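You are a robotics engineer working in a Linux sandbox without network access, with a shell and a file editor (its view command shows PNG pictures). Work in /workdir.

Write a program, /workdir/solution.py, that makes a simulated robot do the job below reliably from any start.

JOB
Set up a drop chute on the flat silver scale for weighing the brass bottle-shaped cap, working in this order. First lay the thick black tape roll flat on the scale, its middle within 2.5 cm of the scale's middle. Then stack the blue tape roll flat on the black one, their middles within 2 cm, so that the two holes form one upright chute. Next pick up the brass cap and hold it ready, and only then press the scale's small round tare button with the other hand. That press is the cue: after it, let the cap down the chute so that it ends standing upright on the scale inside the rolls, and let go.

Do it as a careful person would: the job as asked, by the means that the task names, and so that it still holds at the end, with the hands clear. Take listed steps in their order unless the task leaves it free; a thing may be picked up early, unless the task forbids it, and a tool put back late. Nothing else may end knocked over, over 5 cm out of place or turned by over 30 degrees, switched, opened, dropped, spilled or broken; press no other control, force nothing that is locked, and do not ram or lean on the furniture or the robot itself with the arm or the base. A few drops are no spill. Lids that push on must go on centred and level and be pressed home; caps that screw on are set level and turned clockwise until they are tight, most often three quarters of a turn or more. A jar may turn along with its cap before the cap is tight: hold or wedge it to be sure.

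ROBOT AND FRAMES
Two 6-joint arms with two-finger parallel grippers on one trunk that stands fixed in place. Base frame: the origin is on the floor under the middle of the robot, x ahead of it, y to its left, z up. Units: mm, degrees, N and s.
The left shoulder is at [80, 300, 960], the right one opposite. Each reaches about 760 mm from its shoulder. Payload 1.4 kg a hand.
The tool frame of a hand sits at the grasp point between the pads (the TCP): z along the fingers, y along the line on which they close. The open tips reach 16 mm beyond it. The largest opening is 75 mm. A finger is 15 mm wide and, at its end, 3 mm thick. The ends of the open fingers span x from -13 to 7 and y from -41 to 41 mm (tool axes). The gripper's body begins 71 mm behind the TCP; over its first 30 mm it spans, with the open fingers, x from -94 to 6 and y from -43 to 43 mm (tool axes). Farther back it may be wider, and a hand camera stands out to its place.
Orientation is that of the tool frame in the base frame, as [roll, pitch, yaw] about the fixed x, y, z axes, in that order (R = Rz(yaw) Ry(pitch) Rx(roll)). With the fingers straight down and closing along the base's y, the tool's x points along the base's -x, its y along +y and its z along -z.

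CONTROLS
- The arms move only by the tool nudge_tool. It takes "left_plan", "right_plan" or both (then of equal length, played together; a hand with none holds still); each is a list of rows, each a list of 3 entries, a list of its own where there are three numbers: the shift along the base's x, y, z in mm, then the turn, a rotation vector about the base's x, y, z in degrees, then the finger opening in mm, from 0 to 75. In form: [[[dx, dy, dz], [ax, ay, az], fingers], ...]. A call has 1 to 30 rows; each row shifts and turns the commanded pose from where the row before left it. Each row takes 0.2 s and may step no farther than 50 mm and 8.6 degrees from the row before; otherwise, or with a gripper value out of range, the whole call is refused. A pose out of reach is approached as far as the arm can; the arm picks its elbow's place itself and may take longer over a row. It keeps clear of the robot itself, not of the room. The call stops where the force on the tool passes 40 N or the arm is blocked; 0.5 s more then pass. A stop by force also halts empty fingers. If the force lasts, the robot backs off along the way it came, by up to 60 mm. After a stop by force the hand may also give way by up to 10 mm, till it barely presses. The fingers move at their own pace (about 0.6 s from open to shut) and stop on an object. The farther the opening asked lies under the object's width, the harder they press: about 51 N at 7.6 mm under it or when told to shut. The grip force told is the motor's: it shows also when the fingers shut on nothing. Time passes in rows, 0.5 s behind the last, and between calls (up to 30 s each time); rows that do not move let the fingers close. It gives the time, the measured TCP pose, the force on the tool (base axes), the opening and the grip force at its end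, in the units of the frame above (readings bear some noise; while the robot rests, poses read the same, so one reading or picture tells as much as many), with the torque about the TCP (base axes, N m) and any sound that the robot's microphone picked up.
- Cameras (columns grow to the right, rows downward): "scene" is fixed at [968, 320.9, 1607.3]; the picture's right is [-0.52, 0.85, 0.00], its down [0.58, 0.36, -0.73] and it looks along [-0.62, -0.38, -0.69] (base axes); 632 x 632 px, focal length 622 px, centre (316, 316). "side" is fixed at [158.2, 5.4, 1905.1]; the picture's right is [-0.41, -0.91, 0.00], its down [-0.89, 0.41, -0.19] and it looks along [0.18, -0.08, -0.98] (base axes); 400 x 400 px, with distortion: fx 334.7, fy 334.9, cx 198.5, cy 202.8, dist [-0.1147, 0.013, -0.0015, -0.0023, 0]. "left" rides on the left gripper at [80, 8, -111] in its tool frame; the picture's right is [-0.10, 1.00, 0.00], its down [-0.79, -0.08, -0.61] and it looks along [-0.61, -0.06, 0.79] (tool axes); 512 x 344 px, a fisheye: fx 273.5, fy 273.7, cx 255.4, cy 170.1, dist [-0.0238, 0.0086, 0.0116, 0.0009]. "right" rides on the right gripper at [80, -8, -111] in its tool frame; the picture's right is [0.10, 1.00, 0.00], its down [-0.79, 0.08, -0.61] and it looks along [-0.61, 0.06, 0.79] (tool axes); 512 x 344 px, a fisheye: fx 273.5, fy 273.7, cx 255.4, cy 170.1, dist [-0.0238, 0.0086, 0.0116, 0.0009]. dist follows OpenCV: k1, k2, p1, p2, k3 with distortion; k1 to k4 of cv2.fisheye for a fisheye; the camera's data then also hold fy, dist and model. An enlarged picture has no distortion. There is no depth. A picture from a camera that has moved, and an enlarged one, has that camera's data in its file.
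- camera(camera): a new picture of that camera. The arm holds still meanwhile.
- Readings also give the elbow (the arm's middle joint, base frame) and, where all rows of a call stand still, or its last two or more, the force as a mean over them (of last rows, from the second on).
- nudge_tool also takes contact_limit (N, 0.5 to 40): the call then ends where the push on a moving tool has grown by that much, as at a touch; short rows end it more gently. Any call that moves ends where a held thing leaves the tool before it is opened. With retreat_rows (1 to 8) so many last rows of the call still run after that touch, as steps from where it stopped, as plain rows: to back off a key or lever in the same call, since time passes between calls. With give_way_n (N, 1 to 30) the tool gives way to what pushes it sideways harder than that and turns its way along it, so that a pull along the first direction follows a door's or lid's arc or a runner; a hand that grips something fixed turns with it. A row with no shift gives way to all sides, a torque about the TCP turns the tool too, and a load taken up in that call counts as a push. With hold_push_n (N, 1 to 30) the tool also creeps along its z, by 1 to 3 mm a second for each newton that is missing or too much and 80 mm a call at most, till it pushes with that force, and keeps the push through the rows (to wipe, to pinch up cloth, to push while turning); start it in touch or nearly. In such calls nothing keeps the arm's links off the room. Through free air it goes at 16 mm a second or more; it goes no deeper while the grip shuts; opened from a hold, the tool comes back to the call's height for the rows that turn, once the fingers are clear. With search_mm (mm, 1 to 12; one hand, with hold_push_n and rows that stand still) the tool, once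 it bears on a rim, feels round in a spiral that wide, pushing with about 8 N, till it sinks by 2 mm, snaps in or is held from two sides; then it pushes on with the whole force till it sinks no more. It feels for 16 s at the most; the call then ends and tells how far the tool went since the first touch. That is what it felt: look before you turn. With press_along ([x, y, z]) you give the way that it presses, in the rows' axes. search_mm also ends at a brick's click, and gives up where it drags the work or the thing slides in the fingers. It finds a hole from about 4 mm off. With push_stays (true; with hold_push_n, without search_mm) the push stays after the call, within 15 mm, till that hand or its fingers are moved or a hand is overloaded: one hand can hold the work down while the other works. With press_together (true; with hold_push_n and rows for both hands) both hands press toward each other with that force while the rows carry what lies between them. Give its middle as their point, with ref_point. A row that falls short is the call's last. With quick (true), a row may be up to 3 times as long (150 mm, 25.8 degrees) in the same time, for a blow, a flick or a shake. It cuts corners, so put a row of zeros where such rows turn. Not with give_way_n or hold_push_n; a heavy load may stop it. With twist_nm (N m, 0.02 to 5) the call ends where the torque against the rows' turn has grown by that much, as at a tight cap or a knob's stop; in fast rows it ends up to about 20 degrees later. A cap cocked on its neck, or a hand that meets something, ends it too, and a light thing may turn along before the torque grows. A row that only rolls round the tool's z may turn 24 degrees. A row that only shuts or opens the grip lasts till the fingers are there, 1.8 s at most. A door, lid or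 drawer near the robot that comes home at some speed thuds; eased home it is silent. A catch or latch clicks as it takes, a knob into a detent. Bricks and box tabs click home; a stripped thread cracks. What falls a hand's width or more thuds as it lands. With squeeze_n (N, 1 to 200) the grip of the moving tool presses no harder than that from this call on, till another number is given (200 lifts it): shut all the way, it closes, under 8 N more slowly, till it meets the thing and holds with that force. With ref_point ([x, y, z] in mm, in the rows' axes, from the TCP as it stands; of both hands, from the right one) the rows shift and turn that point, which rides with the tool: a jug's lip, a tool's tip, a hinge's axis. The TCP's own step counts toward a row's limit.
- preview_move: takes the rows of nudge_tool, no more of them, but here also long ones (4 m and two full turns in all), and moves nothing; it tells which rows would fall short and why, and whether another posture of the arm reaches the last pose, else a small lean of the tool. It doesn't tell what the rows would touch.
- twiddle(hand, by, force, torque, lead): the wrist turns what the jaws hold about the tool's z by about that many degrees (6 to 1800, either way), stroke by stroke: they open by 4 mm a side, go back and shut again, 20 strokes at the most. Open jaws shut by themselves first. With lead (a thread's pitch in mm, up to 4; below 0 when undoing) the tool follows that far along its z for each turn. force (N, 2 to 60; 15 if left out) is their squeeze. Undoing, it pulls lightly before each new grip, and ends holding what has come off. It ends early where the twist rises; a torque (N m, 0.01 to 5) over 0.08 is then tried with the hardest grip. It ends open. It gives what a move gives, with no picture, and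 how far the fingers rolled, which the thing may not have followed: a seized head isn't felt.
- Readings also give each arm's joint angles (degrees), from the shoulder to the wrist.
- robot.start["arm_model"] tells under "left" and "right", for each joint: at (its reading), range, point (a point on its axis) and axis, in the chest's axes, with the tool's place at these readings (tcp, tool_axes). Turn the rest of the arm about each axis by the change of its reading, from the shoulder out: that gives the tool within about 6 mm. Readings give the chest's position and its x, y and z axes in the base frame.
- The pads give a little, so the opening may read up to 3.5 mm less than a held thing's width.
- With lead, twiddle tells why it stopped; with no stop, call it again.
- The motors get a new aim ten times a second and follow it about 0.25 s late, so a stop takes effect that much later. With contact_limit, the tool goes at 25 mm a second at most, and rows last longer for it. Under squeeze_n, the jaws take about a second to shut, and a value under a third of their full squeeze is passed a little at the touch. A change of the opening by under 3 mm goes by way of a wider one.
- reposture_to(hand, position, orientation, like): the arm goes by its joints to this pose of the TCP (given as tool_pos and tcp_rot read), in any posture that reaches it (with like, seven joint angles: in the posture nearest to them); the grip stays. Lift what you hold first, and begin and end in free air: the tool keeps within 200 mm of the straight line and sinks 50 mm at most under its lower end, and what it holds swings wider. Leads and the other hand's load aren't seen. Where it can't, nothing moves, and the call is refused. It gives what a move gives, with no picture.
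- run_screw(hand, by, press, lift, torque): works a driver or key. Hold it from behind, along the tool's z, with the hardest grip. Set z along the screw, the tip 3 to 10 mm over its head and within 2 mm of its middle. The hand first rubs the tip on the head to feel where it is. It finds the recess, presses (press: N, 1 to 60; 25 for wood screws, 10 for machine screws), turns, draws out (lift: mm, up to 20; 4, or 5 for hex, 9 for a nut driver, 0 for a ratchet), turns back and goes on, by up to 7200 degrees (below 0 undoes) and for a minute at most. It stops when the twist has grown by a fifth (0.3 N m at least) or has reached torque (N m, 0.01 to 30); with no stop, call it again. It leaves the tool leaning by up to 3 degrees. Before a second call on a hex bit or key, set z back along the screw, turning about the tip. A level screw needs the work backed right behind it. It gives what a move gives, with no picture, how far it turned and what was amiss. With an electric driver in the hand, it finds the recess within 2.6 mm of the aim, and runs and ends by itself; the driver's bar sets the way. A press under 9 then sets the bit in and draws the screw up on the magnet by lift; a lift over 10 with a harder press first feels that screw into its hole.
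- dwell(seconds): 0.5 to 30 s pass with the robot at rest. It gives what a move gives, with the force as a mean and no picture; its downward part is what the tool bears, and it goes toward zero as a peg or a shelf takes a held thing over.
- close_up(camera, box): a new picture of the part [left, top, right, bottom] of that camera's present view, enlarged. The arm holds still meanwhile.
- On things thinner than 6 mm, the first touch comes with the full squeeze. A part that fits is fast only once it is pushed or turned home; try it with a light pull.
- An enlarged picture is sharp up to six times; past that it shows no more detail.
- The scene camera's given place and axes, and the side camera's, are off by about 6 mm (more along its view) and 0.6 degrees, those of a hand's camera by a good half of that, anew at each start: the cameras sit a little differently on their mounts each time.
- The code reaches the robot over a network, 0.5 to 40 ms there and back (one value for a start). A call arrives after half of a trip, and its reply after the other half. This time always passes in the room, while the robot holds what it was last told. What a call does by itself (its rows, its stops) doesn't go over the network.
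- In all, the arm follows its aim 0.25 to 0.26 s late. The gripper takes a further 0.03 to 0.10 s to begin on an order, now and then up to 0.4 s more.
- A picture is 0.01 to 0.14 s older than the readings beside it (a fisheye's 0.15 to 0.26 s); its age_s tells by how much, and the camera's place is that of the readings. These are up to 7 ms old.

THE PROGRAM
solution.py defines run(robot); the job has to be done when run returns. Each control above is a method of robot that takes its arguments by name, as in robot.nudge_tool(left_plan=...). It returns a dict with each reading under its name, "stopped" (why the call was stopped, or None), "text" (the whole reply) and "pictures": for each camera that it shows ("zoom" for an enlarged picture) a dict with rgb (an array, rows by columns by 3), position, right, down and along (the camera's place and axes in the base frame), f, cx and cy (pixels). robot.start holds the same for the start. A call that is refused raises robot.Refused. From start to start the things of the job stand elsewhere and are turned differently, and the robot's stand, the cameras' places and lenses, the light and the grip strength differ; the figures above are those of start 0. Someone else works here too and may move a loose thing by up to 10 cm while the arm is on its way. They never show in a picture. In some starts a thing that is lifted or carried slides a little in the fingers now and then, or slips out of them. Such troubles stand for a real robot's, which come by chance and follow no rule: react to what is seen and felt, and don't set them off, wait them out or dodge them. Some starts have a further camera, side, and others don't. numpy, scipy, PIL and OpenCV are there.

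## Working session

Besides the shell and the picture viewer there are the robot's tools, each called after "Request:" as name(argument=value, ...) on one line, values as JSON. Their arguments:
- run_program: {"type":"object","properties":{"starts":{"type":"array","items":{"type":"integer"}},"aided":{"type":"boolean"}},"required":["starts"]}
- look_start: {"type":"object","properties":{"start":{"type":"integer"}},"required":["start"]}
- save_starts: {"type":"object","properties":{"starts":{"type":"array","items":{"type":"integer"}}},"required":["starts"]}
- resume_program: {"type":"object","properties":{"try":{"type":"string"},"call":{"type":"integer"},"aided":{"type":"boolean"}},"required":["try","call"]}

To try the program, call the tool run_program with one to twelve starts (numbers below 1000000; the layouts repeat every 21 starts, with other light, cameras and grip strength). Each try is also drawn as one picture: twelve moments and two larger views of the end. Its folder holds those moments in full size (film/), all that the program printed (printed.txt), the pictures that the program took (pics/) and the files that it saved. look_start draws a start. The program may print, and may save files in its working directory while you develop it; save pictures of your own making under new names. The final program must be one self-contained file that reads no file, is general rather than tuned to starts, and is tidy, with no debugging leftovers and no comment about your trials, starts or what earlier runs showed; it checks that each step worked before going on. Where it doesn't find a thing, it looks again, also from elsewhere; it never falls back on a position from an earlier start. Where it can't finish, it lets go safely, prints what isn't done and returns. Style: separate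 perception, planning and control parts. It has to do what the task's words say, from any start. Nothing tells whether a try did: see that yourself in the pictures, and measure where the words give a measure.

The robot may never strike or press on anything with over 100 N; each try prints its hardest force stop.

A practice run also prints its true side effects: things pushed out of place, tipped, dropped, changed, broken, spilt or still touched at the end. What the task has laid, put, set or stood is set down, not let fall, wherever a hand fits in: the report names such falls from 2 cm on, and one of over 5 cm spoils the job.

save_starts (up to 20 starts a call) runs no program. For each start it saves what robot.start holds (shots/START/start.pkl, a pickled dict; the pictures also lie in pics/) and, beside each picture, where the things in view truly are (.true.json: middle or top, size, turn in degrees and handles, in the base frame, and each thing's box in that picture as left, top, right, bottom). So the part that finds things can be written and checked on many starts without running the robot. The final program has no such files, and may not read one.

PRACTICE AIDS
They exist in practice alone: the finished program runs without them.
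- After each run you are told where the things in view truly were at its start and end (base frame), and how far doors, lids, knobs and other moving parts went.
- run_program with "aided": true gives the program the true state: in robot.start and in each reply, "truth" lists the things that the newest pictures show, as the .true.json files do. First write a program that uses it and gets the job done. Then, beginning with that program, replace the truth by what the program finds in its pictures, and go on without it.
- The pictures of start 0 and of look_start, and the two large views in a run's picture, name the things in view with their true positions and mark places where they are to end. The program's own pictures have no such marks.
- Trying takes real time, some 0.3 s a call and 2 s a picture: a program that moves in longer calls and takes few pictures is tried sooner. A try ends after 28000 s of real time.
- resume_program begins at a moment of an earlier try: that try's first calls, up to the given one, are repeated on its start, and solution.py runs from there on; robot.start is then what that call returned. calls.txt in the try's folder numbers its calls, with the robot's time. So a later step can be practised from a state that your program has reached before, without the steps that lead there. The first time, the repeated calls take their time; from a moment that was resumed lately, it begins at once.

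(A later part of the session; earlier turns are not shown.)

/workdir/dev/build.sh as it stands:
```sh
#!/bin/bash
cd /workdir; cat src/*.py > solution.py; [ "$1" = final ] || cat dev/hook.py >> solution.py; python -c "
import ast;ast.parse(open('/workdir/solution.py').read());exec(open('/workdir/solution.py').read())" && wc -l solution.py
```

```bash
cd /workdir && dev/build.sh && wc -l src/*.py && cat src/a_geometry.py src/b_perception.py
```

```text
1850 solution.py
  439 src/a_geometry.py
  271 src/b_perception.py
  273 src/c_world.py
  230 src/d_planning.py
  170 src/e_control.py
  398 src/f_job.py
 1781 total
"""Build a drop chute of two tape rolls on a scale, tare it, and lower the brass cap into it.

Units are mm and degrees, in the robot's base frame.  The parts, in order:
geometry (frames, shapes), perception (pictures to poses), planning (poses to
grasps and paths), control (paths to moves), and the job itself.
"""
import contextlib
import copy
import itertools

import cv2
import numpy as np
from scipy.spatial import cKDTree
from scipy.spatial.transform import Rotation

# =============================================================================
# Geometry
# =============================================================================

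BENCH_Z = 900.0
UP = np.array([0.0, 0.0, 1.0])


def unit(v):
    return v / (np.linalg.norm(v, axis=-1, keepdims=True) + 1e-12)


def turn(rotvec):
    """Rotation matrix of a rotation vector in degrees."""
    return cv2.Rodrigues(np.radians(np.asarray(rotvec, float)))[0]


def turn_between(start, end):
    """Rotation vector (degrees, base axes) that takes one attitude to another."""
    return Rotation.from_matrix(end @ start.T).as_rotvec(degrees=True)


def bearing(v):
    return np.degrees(np.arctan2(v[1], v[0]))


def heading(angle):
    a = np.radians(angle)
    return np.stack([np.cos(a), np.sin(a), 0.0 * a], -1)


class Pose:
    """A rigid placement: position p and attitude R."""

    def __init__(self, p, R=None):
        self.p = np.array(p, float)
        self.R = np.eye(3) if R is None else np.array(R, float)

    def __matmul__(self, other):
        return Pose(self.R @ other.p + self.p, self.R @ other.R)

    def inverse(self):
        return Pose(-self.R.T @ self.p, self.R.T)

    def to_world(self, points):
        return np.asarray(points, float) @ self.R.T + self.p

    def to_local(self, points):
        return (np.asarray(points, float) - self.p) @ self.R

    def moved(self, shift, rotvec=(0, 0, 0)):
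        """Shifted, and turned about its own origin, in base axes."""
        return Pose(self.p + shift, turn(rotvec) @ self.R)

    def offset_to(self, other):
        """The six numbers (shift, turn) for which self.moved(...) gives other."""
        return np.r_[other.p - self.p, turn_between(self.R, other.R)]

    @property
    def lean(self):
        """Angle between the own z axis and the vertical."""
        return np.degrees(np.arccos(np.clip(self.R[2, 2], -1, 1)))


def spread(level, upright, lean, spin):
    """Covariance of a pose's six numbers from its deviations in shift (mm) and turn (degrees)."""
    return np.diag(np.square([level, level, upright, lean, lean, spin], dtype=float))


def slab_distance(across, z, low, high):
    """Signed distance to an upright prism, from the signed distance to its footprint."""
    along = np.maximum(low - z, z - high)
    return (np.hypot(np.maximum(across, 0), np.maximum(along, 0))
            + np.minimum(np.maximum(across, along), 0))


def rectangle_distance(points, half, corner):
    d = np.abs(points[..., :2]) - np.asarray(half) + corner
    return np.linalg.norm(np.maximum(d, 0), axis=-1) + np.minimum(d.max(-1), 0) - corner


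# An edge probe is a row of nine numbers: a point of a visible edge, the edge's direction
# (the inner side lies to its left, seen from the camera), and the colour that the inner
# side has more of (zeros if any contrast will do).
ANY = (0.0, 0.0, 0.0)
RED = (1.0, 0.0, 0.0)
NOT_RED = (-1.0, 0.0, 0.0)
DARK = (-0.6, -0.6, -0.6)
BLUE = (-0.8, -0.2, 1.0)
YELLOW = (0.8, 0.4, -1.2)
GREEN = (-0.8, 1.2, -0.4)


def probes(points, directions, colour):
    return np.c_[points, unit(directions), np.tile(colour, (len(points), 1))]


def arc_probes(radius, z, colour, count, start=0.0, span=360.0, centre=(0.0, 0.0)):
    angles = start + span * (np.arange(count) + 0.5) / count
    return probes(radius * heading(angles) + [*centre, z], heading(angles + 90), colour)


def rim_probes(radius, z, outward, eye, colour, count):
    """The part of a round end face's rim that stands against the background; outward is +1 on top."""
    far = (eye[2] - z) * outward > 0
    rows = arc_probes(radius, z, colour, count, bearing(eye) + 180 * far - 72, 144)
    return rows * np.repeat([1, np.sign(eye[2] - z), 1], 3)


def line_probes(a, b, colour, count):
    a, b = np.asarray(a, float), np.asarray(b, float)
    steps = (np.arange(count)[:, None] + 0.5) / count
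    return probes(a + steps * (b - a), np.tile(b - a, (count, 1)), colour)


def rectangle_probes(centre, half, corner, colour, spacing):
    rows = []
    for k in range(4):
        out, along = heading(90.0 * k), heading(90.0 * k + 90)
        middle = np.asarray(centre) + out * half[k % 2]
        length = half[1 - k % 2] - max(corner, 1.5)
        rows.append(line_probes(middle - along * length, middle + along * length, colour,
                                int(2 * length / spacing)))
        if corner:
            hub = middle + along * length - out * corner
            rows.append(arc_probes(corner, centre[2], colour, 3, 90 * k, 90, hub[:2]))
    return np.vstack(rows)


def flank_probes(profile, eye, colour, spacing):
    """The two flanks of a solid of revolution, given as (radius, z) points going up."""
    rows = []
    for (r0, z0), (r1, z1) in zip(profile, profile[1:]):
        count = int(np.hypot(r1 - r0, z1 - z0) / spacing + 0.5)
        slope = (r1 - r0) / (z1 - z0 + 1e-6)
        grazing = (r0 + slope * (eye[2] - z0)) / np.hypot(*eye[:2])
        if count and abs(grazing) < 0.95:
            for side in (1, -1):
                out = heading(bearing(eye) + side * np.degrees(np.arccos(grazing)))
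                ends = [r0 * out + z0 * UP, r1 * out + z1 * UP][::side]
                rows.append(line_probes(*ends, colour, count))
    return np.vstack(rows) if rows else np.zeros((0, 9))


def ring_points(radius, z, count):
    return radius * heading(np.arange(count) * 360.0 / count) + z * UP


def box_points(xs, ys, zs, spacing):
    """Points on the faces of a box with the given extents."""
    axes = [np.linspace(a, b, int(np.ceil(abs(b - a) / spacing)) + 1) for a, b in (xs, ys, zs)]
    grid = np.stack(np.meshgrid(*axes), -1).reshape(-1, 3)
    return grid[((grid == grid.min(0)) | (grid == grid.max(0))).any(1)]


# Every shape has a name, a height and a size (the radius of a ball that holds it), a signed
# distance, its edge probes, and a patch of surface whose warmth, (red - blue) / (red + blue),
# must lie in a given range.  An eye is a camera's place in the shape's own frame.

class Roll:
    """A tape roll on a tan card core.  Its origin is the middle of its underside."""
    HOLE, CORE = 38.0, 41.0
    hides_itself = True

    def __init__(self, name, radius, height, colour, warmth):
        self.name, self.radius, self.height, self.colour = name, radius, height, colour
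        self.size = np.hypot(radius, height / 2)
        self.warmth = warmth
        self.hull = np.vstack([ring_points(r, z, 32) for r, z in
                               [(radius, 0), (radius, height / 2), (radius, height), (48, 0), (self.HOLE, 0)]])

    def distance(self, points):
        r = np.hypot(points[..., 0], points[..., 1])
        return slab_distance(np.maximum(r - self.radius, self.HOLE - r), points[..., 2], 0, self.height)

    def patch(self, eye):
        wall = arc_probes(self.radius, self.height / 2, ANY, 14, bearing(eye) - 65, 130)[:, :3]
        steep = eye[2] - self.height > 0.5 * np.hypot(*eye[:2])
        return np.vstack([wall, ring_points(49, self.height, 24)]) if steep else wall

    def edges(self, eye):
        top = self.height
        rows = [rim_probes(self.radius, top, 1, eye, self.colour, 20),
                rim_probes(self.radius, 0, -1, eye, self.colour, 18),
                flank_probes([(self.radius, 0), (self.radius, top)], eye, self.colour, top / 8)]
        if eye[2] - top > 0.13 * np.hypot(*eye[:2]):
            rows += [arc_probes(self.CORE, top, RED, 72), arc_probes(self.HOLE, top, NOT_RED, 48),
                     arc_probes(self.radius, top, ANY, 16, bearing(eye) - 70, 140)]
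        return np.vstack(rows)


class Scale:
    """The flat scale.  Its display and tare button lie at the end towards its own -y."""
    name, height, size, hides_itself = "scale", 18.0, 135.0, False
    HALF, CORNER = (84.5, 109.5), 20.0
    DISPLAY, DISPLAY_HALF = np.array([0.0, -86.0, 18.0]), (30.0, 12.0)
    BUTTON, BUTTON_RADIUS = np.array([56.0, -86.0, 21.0]), 9.0
    warmth = (-0.3, 0.4)
    hull = box_points((-80, 80), (-105, 105), (0, 18), 30)

    def patch(self, eye):
        return ring_points(78, self.height, 24)

    def distance(self, points):
        return slab_distance(rectangle_distance(points, self.HALF, self.CORNER), points[..., 2], 0, self.height)

    def outline(self, eye):
        return rectangle_probes((0, 0, self.height), self.HALF, self.CORNER, ANY, 9)

    def marks(self, eye):
        near, centre = bearing(eye - self.BUTTON), self.BUTTON[:2]
        return np.vstack([
            rectangle_probes(self.DISPLAY, self.DISPLAY_HALF, 0, ANY, 3.5),
            arc_probes(self.BUTTON_RADIUS, self.height + 0.3, DARK, 12, near - 90, 180, centre),
            arc_probes(self.BUTTON_RADIUS - 0.3, self.height + 2.0, DARK, 12, near + 90, 180, centre)])

    def edges(self, eye):
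        return np.vstack([self.outline(eye), self.marks(eye)])


class Cap:
    """The brass bottle-shaped cap.  Its origin is the middle of its foot."""
    name, height, radius, size, hides_itself = "brass cap", 78.0, 18.3, 43.0, True
    NECK = 7.0
    PROFILE = [(18.4, 0), (18.4, 10), (18.0, 48), (17.2, 53), (14.8, 58), (10.2, 62), (9.8, 65),
               (7.0, 65.1), (7.0, 78)]
    warmth = (0.25, 1.0)
    hull = np.vstack([ring_points(r, z, 16) for r, z in
                      [(9, 0), (18.4, 0), (18.4, 12), (18.3, 24), (18.2, 36), (18, 48), (14.8, 58), (7, 78)]])

    def distance(self, points):
        r, z = np.hypot(points[..., 0], points[..., 1]), points[..., 2]
        return np.min([slab_distance(r - 18.3, z, 0, 52), slab_distance(r - 14.8, z, 52, 58),
                       slab_distance(r - 10.0, z, 58, 65), slab_distance(r - self.NECK, z, 65, 78)], 0)

    def patch(self, eye):
        return np.outer(np.linspace(12, 75, 16), UP)

    def edges(self, eye):
        return np.vstack([flank_probes(self.PROFILE, eye, YELLOW, 2.5),
                          rim_probes(18.4, 0, -1, eye, YELLOW, 14),
                          rim_probes(self.NECK, self.height, 1, eye, YELLOW, 10)])


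class StartButton:
    """A yellow box with a green mushroom button: never to be touched."""
    name, height, size, hides_itself = "start button", 75.0, 62.0, True
    HALF, BOX_TOP, KNOB, KNOB_Z = 34.7, 44.0, 27.0, 60.5
    warmth = (0.25, 1.0)
    hull = box_points((-HALF, HALF), (-HALF, HALF), (0, BOX_TOP), 35)

    def patch(self, eye):
        return arc_probes(34, 20, ANY, 14, bearing(eye) - 60, 120)[:, :3]

    def distance(self, points):
        r, z = np.hypot(points[..., 0], points[..., 1]), points[..., 2]
        return np.min([slab_distance(rectangle_distance(points, (self.HALF,) * 2, 1), z, 0, self.BOX_TOP),
                       slab_distance(r - self.KNOB, z, self.KNOB_Z - 4, self.KNOB_Z + 2),
                       slab_distance(r - 0.6 * self.KNOB, z, self.BOX_TOP, self.height - 1)], 0)

    def edges(self, eye):
        rows = [arc_probes(self.KNOB, self.KNOB_Z - 2, GREEN, 16, bearing(eye) - 100, 200)]
        facing = [eye @ heading(90.0 * k) > self.HALF for k in range(4)]
        for k in range(4):
            out, along = heading(90.0 * k) * self.HALF, heading(90.0 * k + 90) * self.HALF
            level = (0 if facing[k] else self.BOX_TOP) * UP
            rows.append(line_probes(out - along + level, out + along + level, YELLOW, 10))
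            if facing[k] != facing[(k + 1) % 4]:
                ends = [out + along, out + along + self.BOX_TOP * UP]
                rows.append(line_probes(*(ends if facing[k] else ends[::-1]), YELLOW, 8))
        return np.vstack(rows)


BLACK_ROLL = Roll("black roll", 57.5, 48.0, ANY, (-0.25, 0.25))
BLUE_ROLL = Roll("blue roll", 56.0, 25.0, BLUE, (-1.0, -0.25))
SCALE, CAP, START_BUTTON = Scale(), Cap(), StartButton()


class Thing:
    """A shape at a pose."""

    def __init__(self, shape, pose):
        self.shape, self.pose = shape, pose

    def moved(self, shift, rotvec=(0, 0, 0)):
        return Thing(self.shape, self.pose.moved(shift, rotvec))

    def distance(self, points):
        return self.shape.distance(self.pose.to_local(points))

    @property
    def hull(self):
        return self.pose.to_world(self.shape.hull)

    @property
    def middle(self):
        return self.pose.to_world(UP * self.shape.height / 2)

    @property
    def top(self):
        return self.pose.to_world(UP * self.shape.height)


class Hand:
    """The gripper at one opening, in its tool frame.

    A finger is a wedge: flat on the camera's side (x = FACE), flaring out behind.  Whenever
    the hand leans forward, the corner TIP is the fingers' lowest point.  PINCH is the middle
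    of the pads' ends.
    """
    name, height, size, hides_itself = "fingers", 0.0, 70.0, False
    warmth = (-1.0, 1.0)
    FACE, PARTS = 6.5, 7
    TIP, PINCH = np.array([FACE, 0.0, 15.5]), np.array([0.0, 0.0, 11.0])
    # Cross sections of a finger: z, x of its back edge, and y of its two sides beyond half the opening.
    SECTIONS = np.array([(-71, -94, 2.5, 24), (-57, -92, 2.5, 24), (-48, -64, 2.0, 22.5), (-36, -46, 1.5, 17.5),
                         (-20, -32, 0.2, 10.6), (-11, -24.5, -0.2, 7), (4, -12, -0.7, 4.4), (15.5, -4.5, -0.1, 2.2)])
    BODY = box_points((-94, 6), (-43, 43), (-101, -71), 15)
    WRIST = box_points((-74, -14), (-30, 30), (-200, -101), 25)
    CAMERA = np.vstack([box_points((-14, 76), (-9, 9), (-127, -116), 18),
                        box_points((-11, 11), (-19, 19), (-11, 11), 13) @ turn([0, 37.6, 0]) + [87, 0, -121]])

    def __init__(self, opening):
        self.opening = opening

    def finger(self, side, zs):
        """The four corners of a finger's cross sections: pad front, pad back, outer back, outer front."""
        zs = np.asarray(zs, float)
        back, pad, outer = (np.interp(zs, self.SECTIONS[:, 0], self.SECTIONS[:, k]) for k in (1, 2, 3))
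        front, pad, outer = np.full_like(zs, self.FACE), *(side * (self.opening / 2 + y) for y in (pad, outer))
        return np.stack([np.c_[x, y, zs] for x, y in [(front, pad), (back, pad), (back, outer), (front, outer)]])

    def patch(self, eye):
        return self.finger(1, [-30, -20])[3]

    def finger_points(self):
        zs = np.r_[np.linspace(15.5, -30, 14), np.linspace(-36, -71, 6)]
        return np.vstack([self.finger(side, zs).reshape(-1, 3) for side in (1, -1)])

    def convex_parts(self):
        fingers = [self.finger(side, np.linspace(a, b, 4)).reshape(-1, 3) for side in (1, -1)
< truncated lines 366-429 >
....9)

    def yielding(self, q, point):
        """How far the soft joints' aim must lie beyond the hand to press a point straight down by 1 N."""
        _, _, points, axes = self.forward(q)
        torques = np.cross(axes, point - points) @ -UP / 1000
        return self.pose(q).offset_to(self.pose(q + np.degrees(torques / self.STIFFNESS)))

    def slack(self, q):
        """Degrees to the nearest joint limit; an almost straight elbow counts as a limit."""
        slack = np.minimum(q - self.limits[:, 0], self.limits[:, 1] - q).min(-1)
        return np.minimum(slack, (q[..., 2] - 12) / 2)


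def attitude(azimuth, tilt):
    """Tool attitude with level fingers that lean by tilt from straight down towards azimuth."""
    return (axis_turns(UP, np.asarray(azimuth, float)) @ axis_turns(np.array([0, -1.0, 0]), np.asarray(tilt, float))
            @ np.diag([-1.0, 1.0, -1.0]))


# =============================================================================
# Perception
# =============================================================================

TILE = 80.0
BENCH_TILES = np.array([(x, y, 0.0) for x in np.arange(320, 881, TILE) for y in np.arange(-640, 641, TILE)])


class View:
    """One picture with its camera.  The camera's pose may be replaced by a better one."""

    def __init__(self, picture):
        self.rgb = np.asarray(picture["rgb"], np.float32) / 255
        self.pose = self.told = Pose(picture["position"], Rotation.from_matrix(
            np.c_[picture["right"], picture["down"], picture["along"]]).as_matrix())
        self.focal = np.array([picture["f"], picture.get("fy", picture["f"])])
        self.centre = np.array([picture["cx"], picture["cy"]]) - 0.5
        self.model, self.dist = picture.get("model"), picture.get("dist")
        self.size = np.array(self.rgb.shape[1::-1])
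        self.hidden = np.zeros(self.rgb.shape[:2], np.uint8)
        self._blurred = {}

    def at(self, pose):
        view = copy.copy(self)
        view.pose = pose
        return view

    def project(self, points):
        x, y, z = np.moveaxis(self.pose.to_local(points), -1, 0)
        if self.model == "fisheye":
            r = np.hypot(x, y) + 1e-9
            angle = np.minimum(np.arctan2(r, z), 1.4)
            gain = angle * np.polyval([*self.dist[::-1], 1], angle ** 2) / r
            a, b = x * gain, y * gain
        else:
            a, b = np.clip(np.stack([x, y]) / np.maximum(z, 1.0), -5, 5)
            if self.model:
                k1, k2, p1, p2, k3 = self.dist
                r2 = np.minimum(a * a + b * b, 1.5)
                gain = np.polyval([k3, k2, k1, 1], r2)
                a, b = (a * gain + 2 * p1 * a * b + p2 * (r2 + 2 * a * a),
                        b * gain + 2 * p2 * a * b + p1 * (r2 + 2 * b * b))
        return np.stack([a, b], -1) * self.focal + self.centre

    def blurred(self, sigma):
        if sigma not in self._blurred:
            self._blurred[sigma] = cv2.GaussianBlur(self.rgb, (0, 0), sigma)
        return self._blurred[sigma]

    def shows(self, pixels, border=3):
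        """Which pixels lie in the picture and are not covered by the robot."""
        inside = ((pixels >= border) & (pixels <= self.size - 1 - border)).all(-1)
        u, v = np.moveaxis(np.clip(pixels, 0, self.size - 1).astype(int), -1, 0)
        return inside & (self.hidden[v, u] == 0)

    def hide(self, parts, margin):
        """Mark the picture as covered by these convex clouds of points, and by a margin (mm) more."""
        for points in parts:
            points = points[self.pose.to_local(points)[:, 2] > 10]
            if len(points) > 2:
                hull = cv2.convexHull(np.round(self.project(points)).astype(np.int32))
                farthest = points[np.linalg.norm(points - self.pose.p, axis=1).argmax()]
                cv2.fillConvexPoly(self.hidden, hull, 1)
                cv2.polylines(self.hidden, [hull], True, 1, int(2 * margin * self.pixels_per_mm(farthest)) + 2)

    def pixels_per_mm(self, point):
        return np.linalg.norm(self.project(point + self.pose.R[:, 0]) - self.project(point))


def sample(image, pixels):
    """Bilinear samples of an image at an array of pixels with two or more leading axes."""
    grid = pixels.reshape(pixels.shape[0], -1, 2).astype(np.float32)
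    values = cv2.remap(image, grid, None, cv2.INTER_LINEAR, borderMode=cv2.BORDER_REPLICATE)
    return values.reshape(pixels.shape[:-1] + image.shape[2:])


def blocks(thing, points, eye):
    """For each point, whether the thing stands between it and the eye."""
    ways, lengths = unit(eye - points), np.linalg.norm(eye - points, axis=1)
    nearest = ((thing.middle - points) * ways).sum(1)
    near = np.linalg.norm(points + nearest[:, None] * ways - thing.middle, axis=1) < thing.shape.size
    first = np.maximum(nearest - thing.shape.size, 2.0)[near]
    last = np.minimum(nearest + thing.shape.size, lengths)[near]
    steps = first[:, None] + (last - first)[:, None] * np.linspace(0, 1, 24) ** 1.4
    inside = thing.distance(points[near, None] + steps[..., None] * ways[near, None]) < -0.7
    near[near] = inside.any(1) & (last > first)
    return near


class Edges:
    """The edge probes of a thing that a view should show, with their places in the picture."""

    def __init__(self, view, thing, others=(), part=None):
        eye = thing.pose.to_local(view.pose.p)
        rows = (part or thing.shape.edges)(eye)
        if thing.shape.hides_itself:
            rows = rows[~blocks(thing, thing.pose.to_world(rows[:, :3]), view.pose.p)]
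        points = thing.pose.to_world(rows[:, :3])
        pixels = view.project(points)
        seen = view.shows(pixels)
        for other in others:
            seen &= ~blocks(other, points, view.pose.p)
            if {thing.shape, other.shape} == {CAP, START_BUTTON}:        # yellow against yellow
                rows[blocks(other, points + 900 * unit(points - view.pose.p), view.pose.p), 6:] = ANY
        self.share = seen.sum() / max(len(seen), 1)
        self.points, self.pixels, self.colours = points[seen], pixels[seen], rows[seen, 6:]
        self.along = unit(view.project(self.points + rows[seen, 3:6] @ thing.pose.R.T) - self.pixels)
        self.inward = self.along[:, ::-1] * [1, -1]
        self.enough = self.share >= 0.2 and len(self.points) >= 16

    def contrast(self, step):
        """Strength of each probe's edge, from the colour step across it (probes on axis -2)."""
        signed = (step * self.colours).sum(-1)
        return np.where(self.colours.any(1), signed, 0.6 * np.linalg.norm(step, axis=-1))

    def match(self, view, reach, grain):
        """For each probe: how far inward the picture's edge lies (in grains of pixels), and its weight."""
        offsets = np.arange(-reach - 1.5, reach + 1.51, 0.5)
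        grid = self.pixels + grain * (offsets[:, None, None, None] * self.inward
                                      + np.array([-1.5, 0, 1.5])[:, None, None] * self.along)
        profile = sample(view.blurred(0.7 * round(grain)), grid).mean(1)
        strength = self.contrast(profile[4:] - profile[:-4])
        offsets = offsets[2:-2]
        peaks = (strength[1:-1] >= strength[:-2]) & (strength[1:-1] > strength[2:])
        merit = np.sqrt(np.maximum(strength[1:-1], 0)) * np.exp(-(offsets[1:-1, None] / reach) ** 2) * peaks
        best, probe = merit.argmax(0) + 1, np.arange(len(self.points))
        before, peak, after = (strength[best + k, probe] for k in (-1, 0, 1))
        shift = 0.25 * (after - before) / np.maximum(2 * peak - before - after, 1e-6)
        weight = np.clip((peak - 0.012) / 0.05, 0, 1) * (merit.max(0) > 0)
        return offsets[best] + np.clip(shift, -0.5, 0.5), weight

    def slopes(self, view):
        """How each probe's pixel moves per mm along the base axes: probes by 3 by 2."""
        return view.project(self.points[:, None] + np.eye(3)) - self.pixels[:, None]

    def scores(self, view, shifts, grain):
        """How well the outline suits the picture, blurred to a grain, after each shift (mm)."""
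        pixels = self.pixels + np.einsum("sk,nkp->snp", shifts, self.slopes(view))
        image, gap = view.blurred(0.7 * grain), grain * self.inward
        strength = self.contrast(sample(image, pixels + gap) - sample(image, pixels - gap))
        shown = view.shows(pixels)
        return (np.tanh(strength / 0.06) * shown).sum(1) / (shown.sum(1) + 0.25 * len(self.points) / self.share)


def has_its_colour(view, thing, others):
    points = thing.pose.to_world(thing.shape.patch(thing.pose.to_local(view.pose.p)))
    pixels = view.project(points)
    shown = view.shows(pixels)
    for other in others:
        shown &= ~blocks(other, points, view.pose.p)
    red, _, blue = sample(view.blurred(0.7), pixels[None])[0].T
    warmth = (red - blue) / (red + blue + 0.04)
    low, high = thing.shape.warmth
    return shown.sum() < 4 or np.mean(((warmth > low) & (warmth < high))[shown]) > 0.45


class Sighting:
    """A thing moved until its edges lie on a picture's.

    The thing's expected pose has the given covariance; the fit begins at the shift seed.
    share tells how much of its edges is in view, support how much of that the picture bears out.
    About an offset from the fitted pose the picture tells: rows @ offset = misses, give or take one.
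    """

    def __init__(self, view, expected, covariance, others, seed=(0, 0, 0)):
        self.thing, self.support, self.share = expected, 0.0, 0.0
        offset = covariance[:, :3] @ np.linalg.solve(covariance[:3, :3], seed)
        firmness = np.linalg.inv(covariance)
        grain = max(1.0, 0.6 * view.pixels_per_mm(expected.middle))
        for span in (5.0, 3.8, 2.8, 2.1, 1.7, 1.5):
            self.thing = expected.moved(offset[:3], offset[3:])
            edges = Edges(view, self.thing, others)
            if not edges.enough:
                return
            misses, weights = edges.match(view, span + 1, grain)
            pull = np.einsum("nkp,np->nk", edges.slopes(view), edges.inward) / grain
            rows = np.c_[pull, np.radians(np.cross(edges.points - self.thing.pose.p, pull))]
            step = np.zeros(6)
            for tolerance in np.geomspace(span, max(0.8, span / 4), 4):
                trust = 0.5 * np.sqrt(weights) / (1 + ((misses - rows @ step) / tolerance) ** 2)
                weighted = rows * trust[:, None]
                step = np.linalg.solve(weighted.T @ weighted + firmness,
                                       weighted.T @ (trust * misses) - firmness @ offset)
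            offset = offset + step
        packed = np.linalg.qr(np.c_[weighted, trust * misses], mode="r")[:6]
        self.rows, self.misses, self.share = packed[:, :6], packed[:, 6], edges.share
        if has_its_colour(view, self.thing, others):
            self.support = float(np.mean(weights * (np.abs(misses - rows @ step) < 1.15)))

    @property
    def merit(self):
        """The support, marked down where little of the thing is in view."""
        return self.support * min(self.share / 0.7, 1.0)


def square_grid(half, step):
    line = np.arange(-np.ceil(half / step), np.ceil(half / step) + 1) * step
    return np.stack(np.meshgrid(line, line), -1).reshape(-1, 2)


def slide(view, thing, reach, others):
    """Slide a thing across the line of sight by up to reach (mm); give the shift that suits best."""
    scale = view.pixels_per_mm(thing.middle)
    grain = float(np.clip(round(max(1.3, reach / 20) * scale), 1, 8))
    sight = unit(thing.middle - view.pose.p)
    across = unit(np.cross(sight, view.pose.R[:, 1]))
    shifts = square_grid(reach, max(grain / scale, reach / 20)) @ [across, np.cross(sight, across)]
    best = (-np.inf, np.zeros(3))
    for farther in (-0.4 * reach, 0.0, 0.4 * reach):
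        edges = Edges(view, thing.moved(farther * sight), others)
        if edges.enough:
            scores = edges.scores(view, shifts, grain) - 0.04 * ((shifts ** 2).sum(1) + farther ** 2) / reach ** 2
            if scores.max() > best[0]:
                best = (scores.max(), shifts[scores.argmax()] + farther * sight)
    return best[1]


def track(view, expected, covariance, others):
    """The best sighting of a thing near where it is expected; None if that place doesn't show."""
    edges = Edges(view, expected, others)
    if not edges.enough:
        return None
    close = Sighting(view, expected, covariance + spread(1.5, 1.5, 0.8, 0.8), others)
    if close.support > 0.8 or edges.share < 0.35:
        return close
    reach = min(20 + 2.5 * np.sqrt(np.linalg.eigvalsh(covariance[:3, :3])[-1]), 90)
    wide = Sighting(view, expected, covariance + spread(8, 8, 3, 3), others, slide(view, expected, reach, others))
    return wide if wide.support > close.support + 0.1 else close


def sweep(view, stances, others, places):
    """Try a thing around each place of the bench in each stance (at x = y = 0); give the best fits."""
    shape = stances[0].shape
    step = 5.0 if shape is SCALE else 3.2
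    shifts = square_grid(TILE / 2, step) @ np.eye(2, 3)
    found = []
    for place in places:
        if view.shows(view.project(shifts[::20] + place + (BENCH_Z + shape.height / 2) * UP)).any():
            grain = float(np.clip(round(1.2 * step * view.pixels_per_mm(place + BENCH_Z * UP)) / 2, 1, 8))
            for thing in (stance.moved(place) for stance in stances):
                edges = Edges(view, thing, (), getattr(shape, "outline", None))
                if edges.enough:
                    scores = edges.scores(view, shifts, grain)
                    found.append((scores.max(), thing.moved(shifts[scores.argmax()])))
    best = []
    for _, thing in sorted(found, key=lambda entry: -entry[0]):
        if (len(best) < 6 and all(np.linalg.norm(thing.middle - other.middle) > 12 for other in best)
                and all(other.distance(thing.middle) > 0 for other in others)
                and has_its_colour(view, thing, others) and Edges(view, thing, others).share > 0.35):
            best.append(thing)
    return best


def search(view, stances, others, near=None):
    """The poses in which a picture may show a thing: anywhere on the bench, or only near a point."""
    places = BENCH_TILES
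    if near is not None:
        places = places[np.linalg.norm((places - near)[:, :2], axis=1) < 210]
    candidates = sweep(view, stances, others, places)
    if stances[0].shape is SCALE:
        candidates += [thing.moved(0, 180 * UP) for thing in candidates]
    sightings = [Sighting(view, thing, spread(8, 5, 1, 6), others) for thing in candidates]
    return [sighting.thing for sighting in sightings if sighting.merit > 0.4]


def agreement(views, thing, others):
    """How far these views together speak for (above 0) or against a thing's being about here."""
    sightings = [track(view, thing, spread(5, 3, 2, 3), others) for view in views]
    return sum((sighting.support - 0.4) * max(sighting.share, 0.3) for sighting in sightings if sighting)
```

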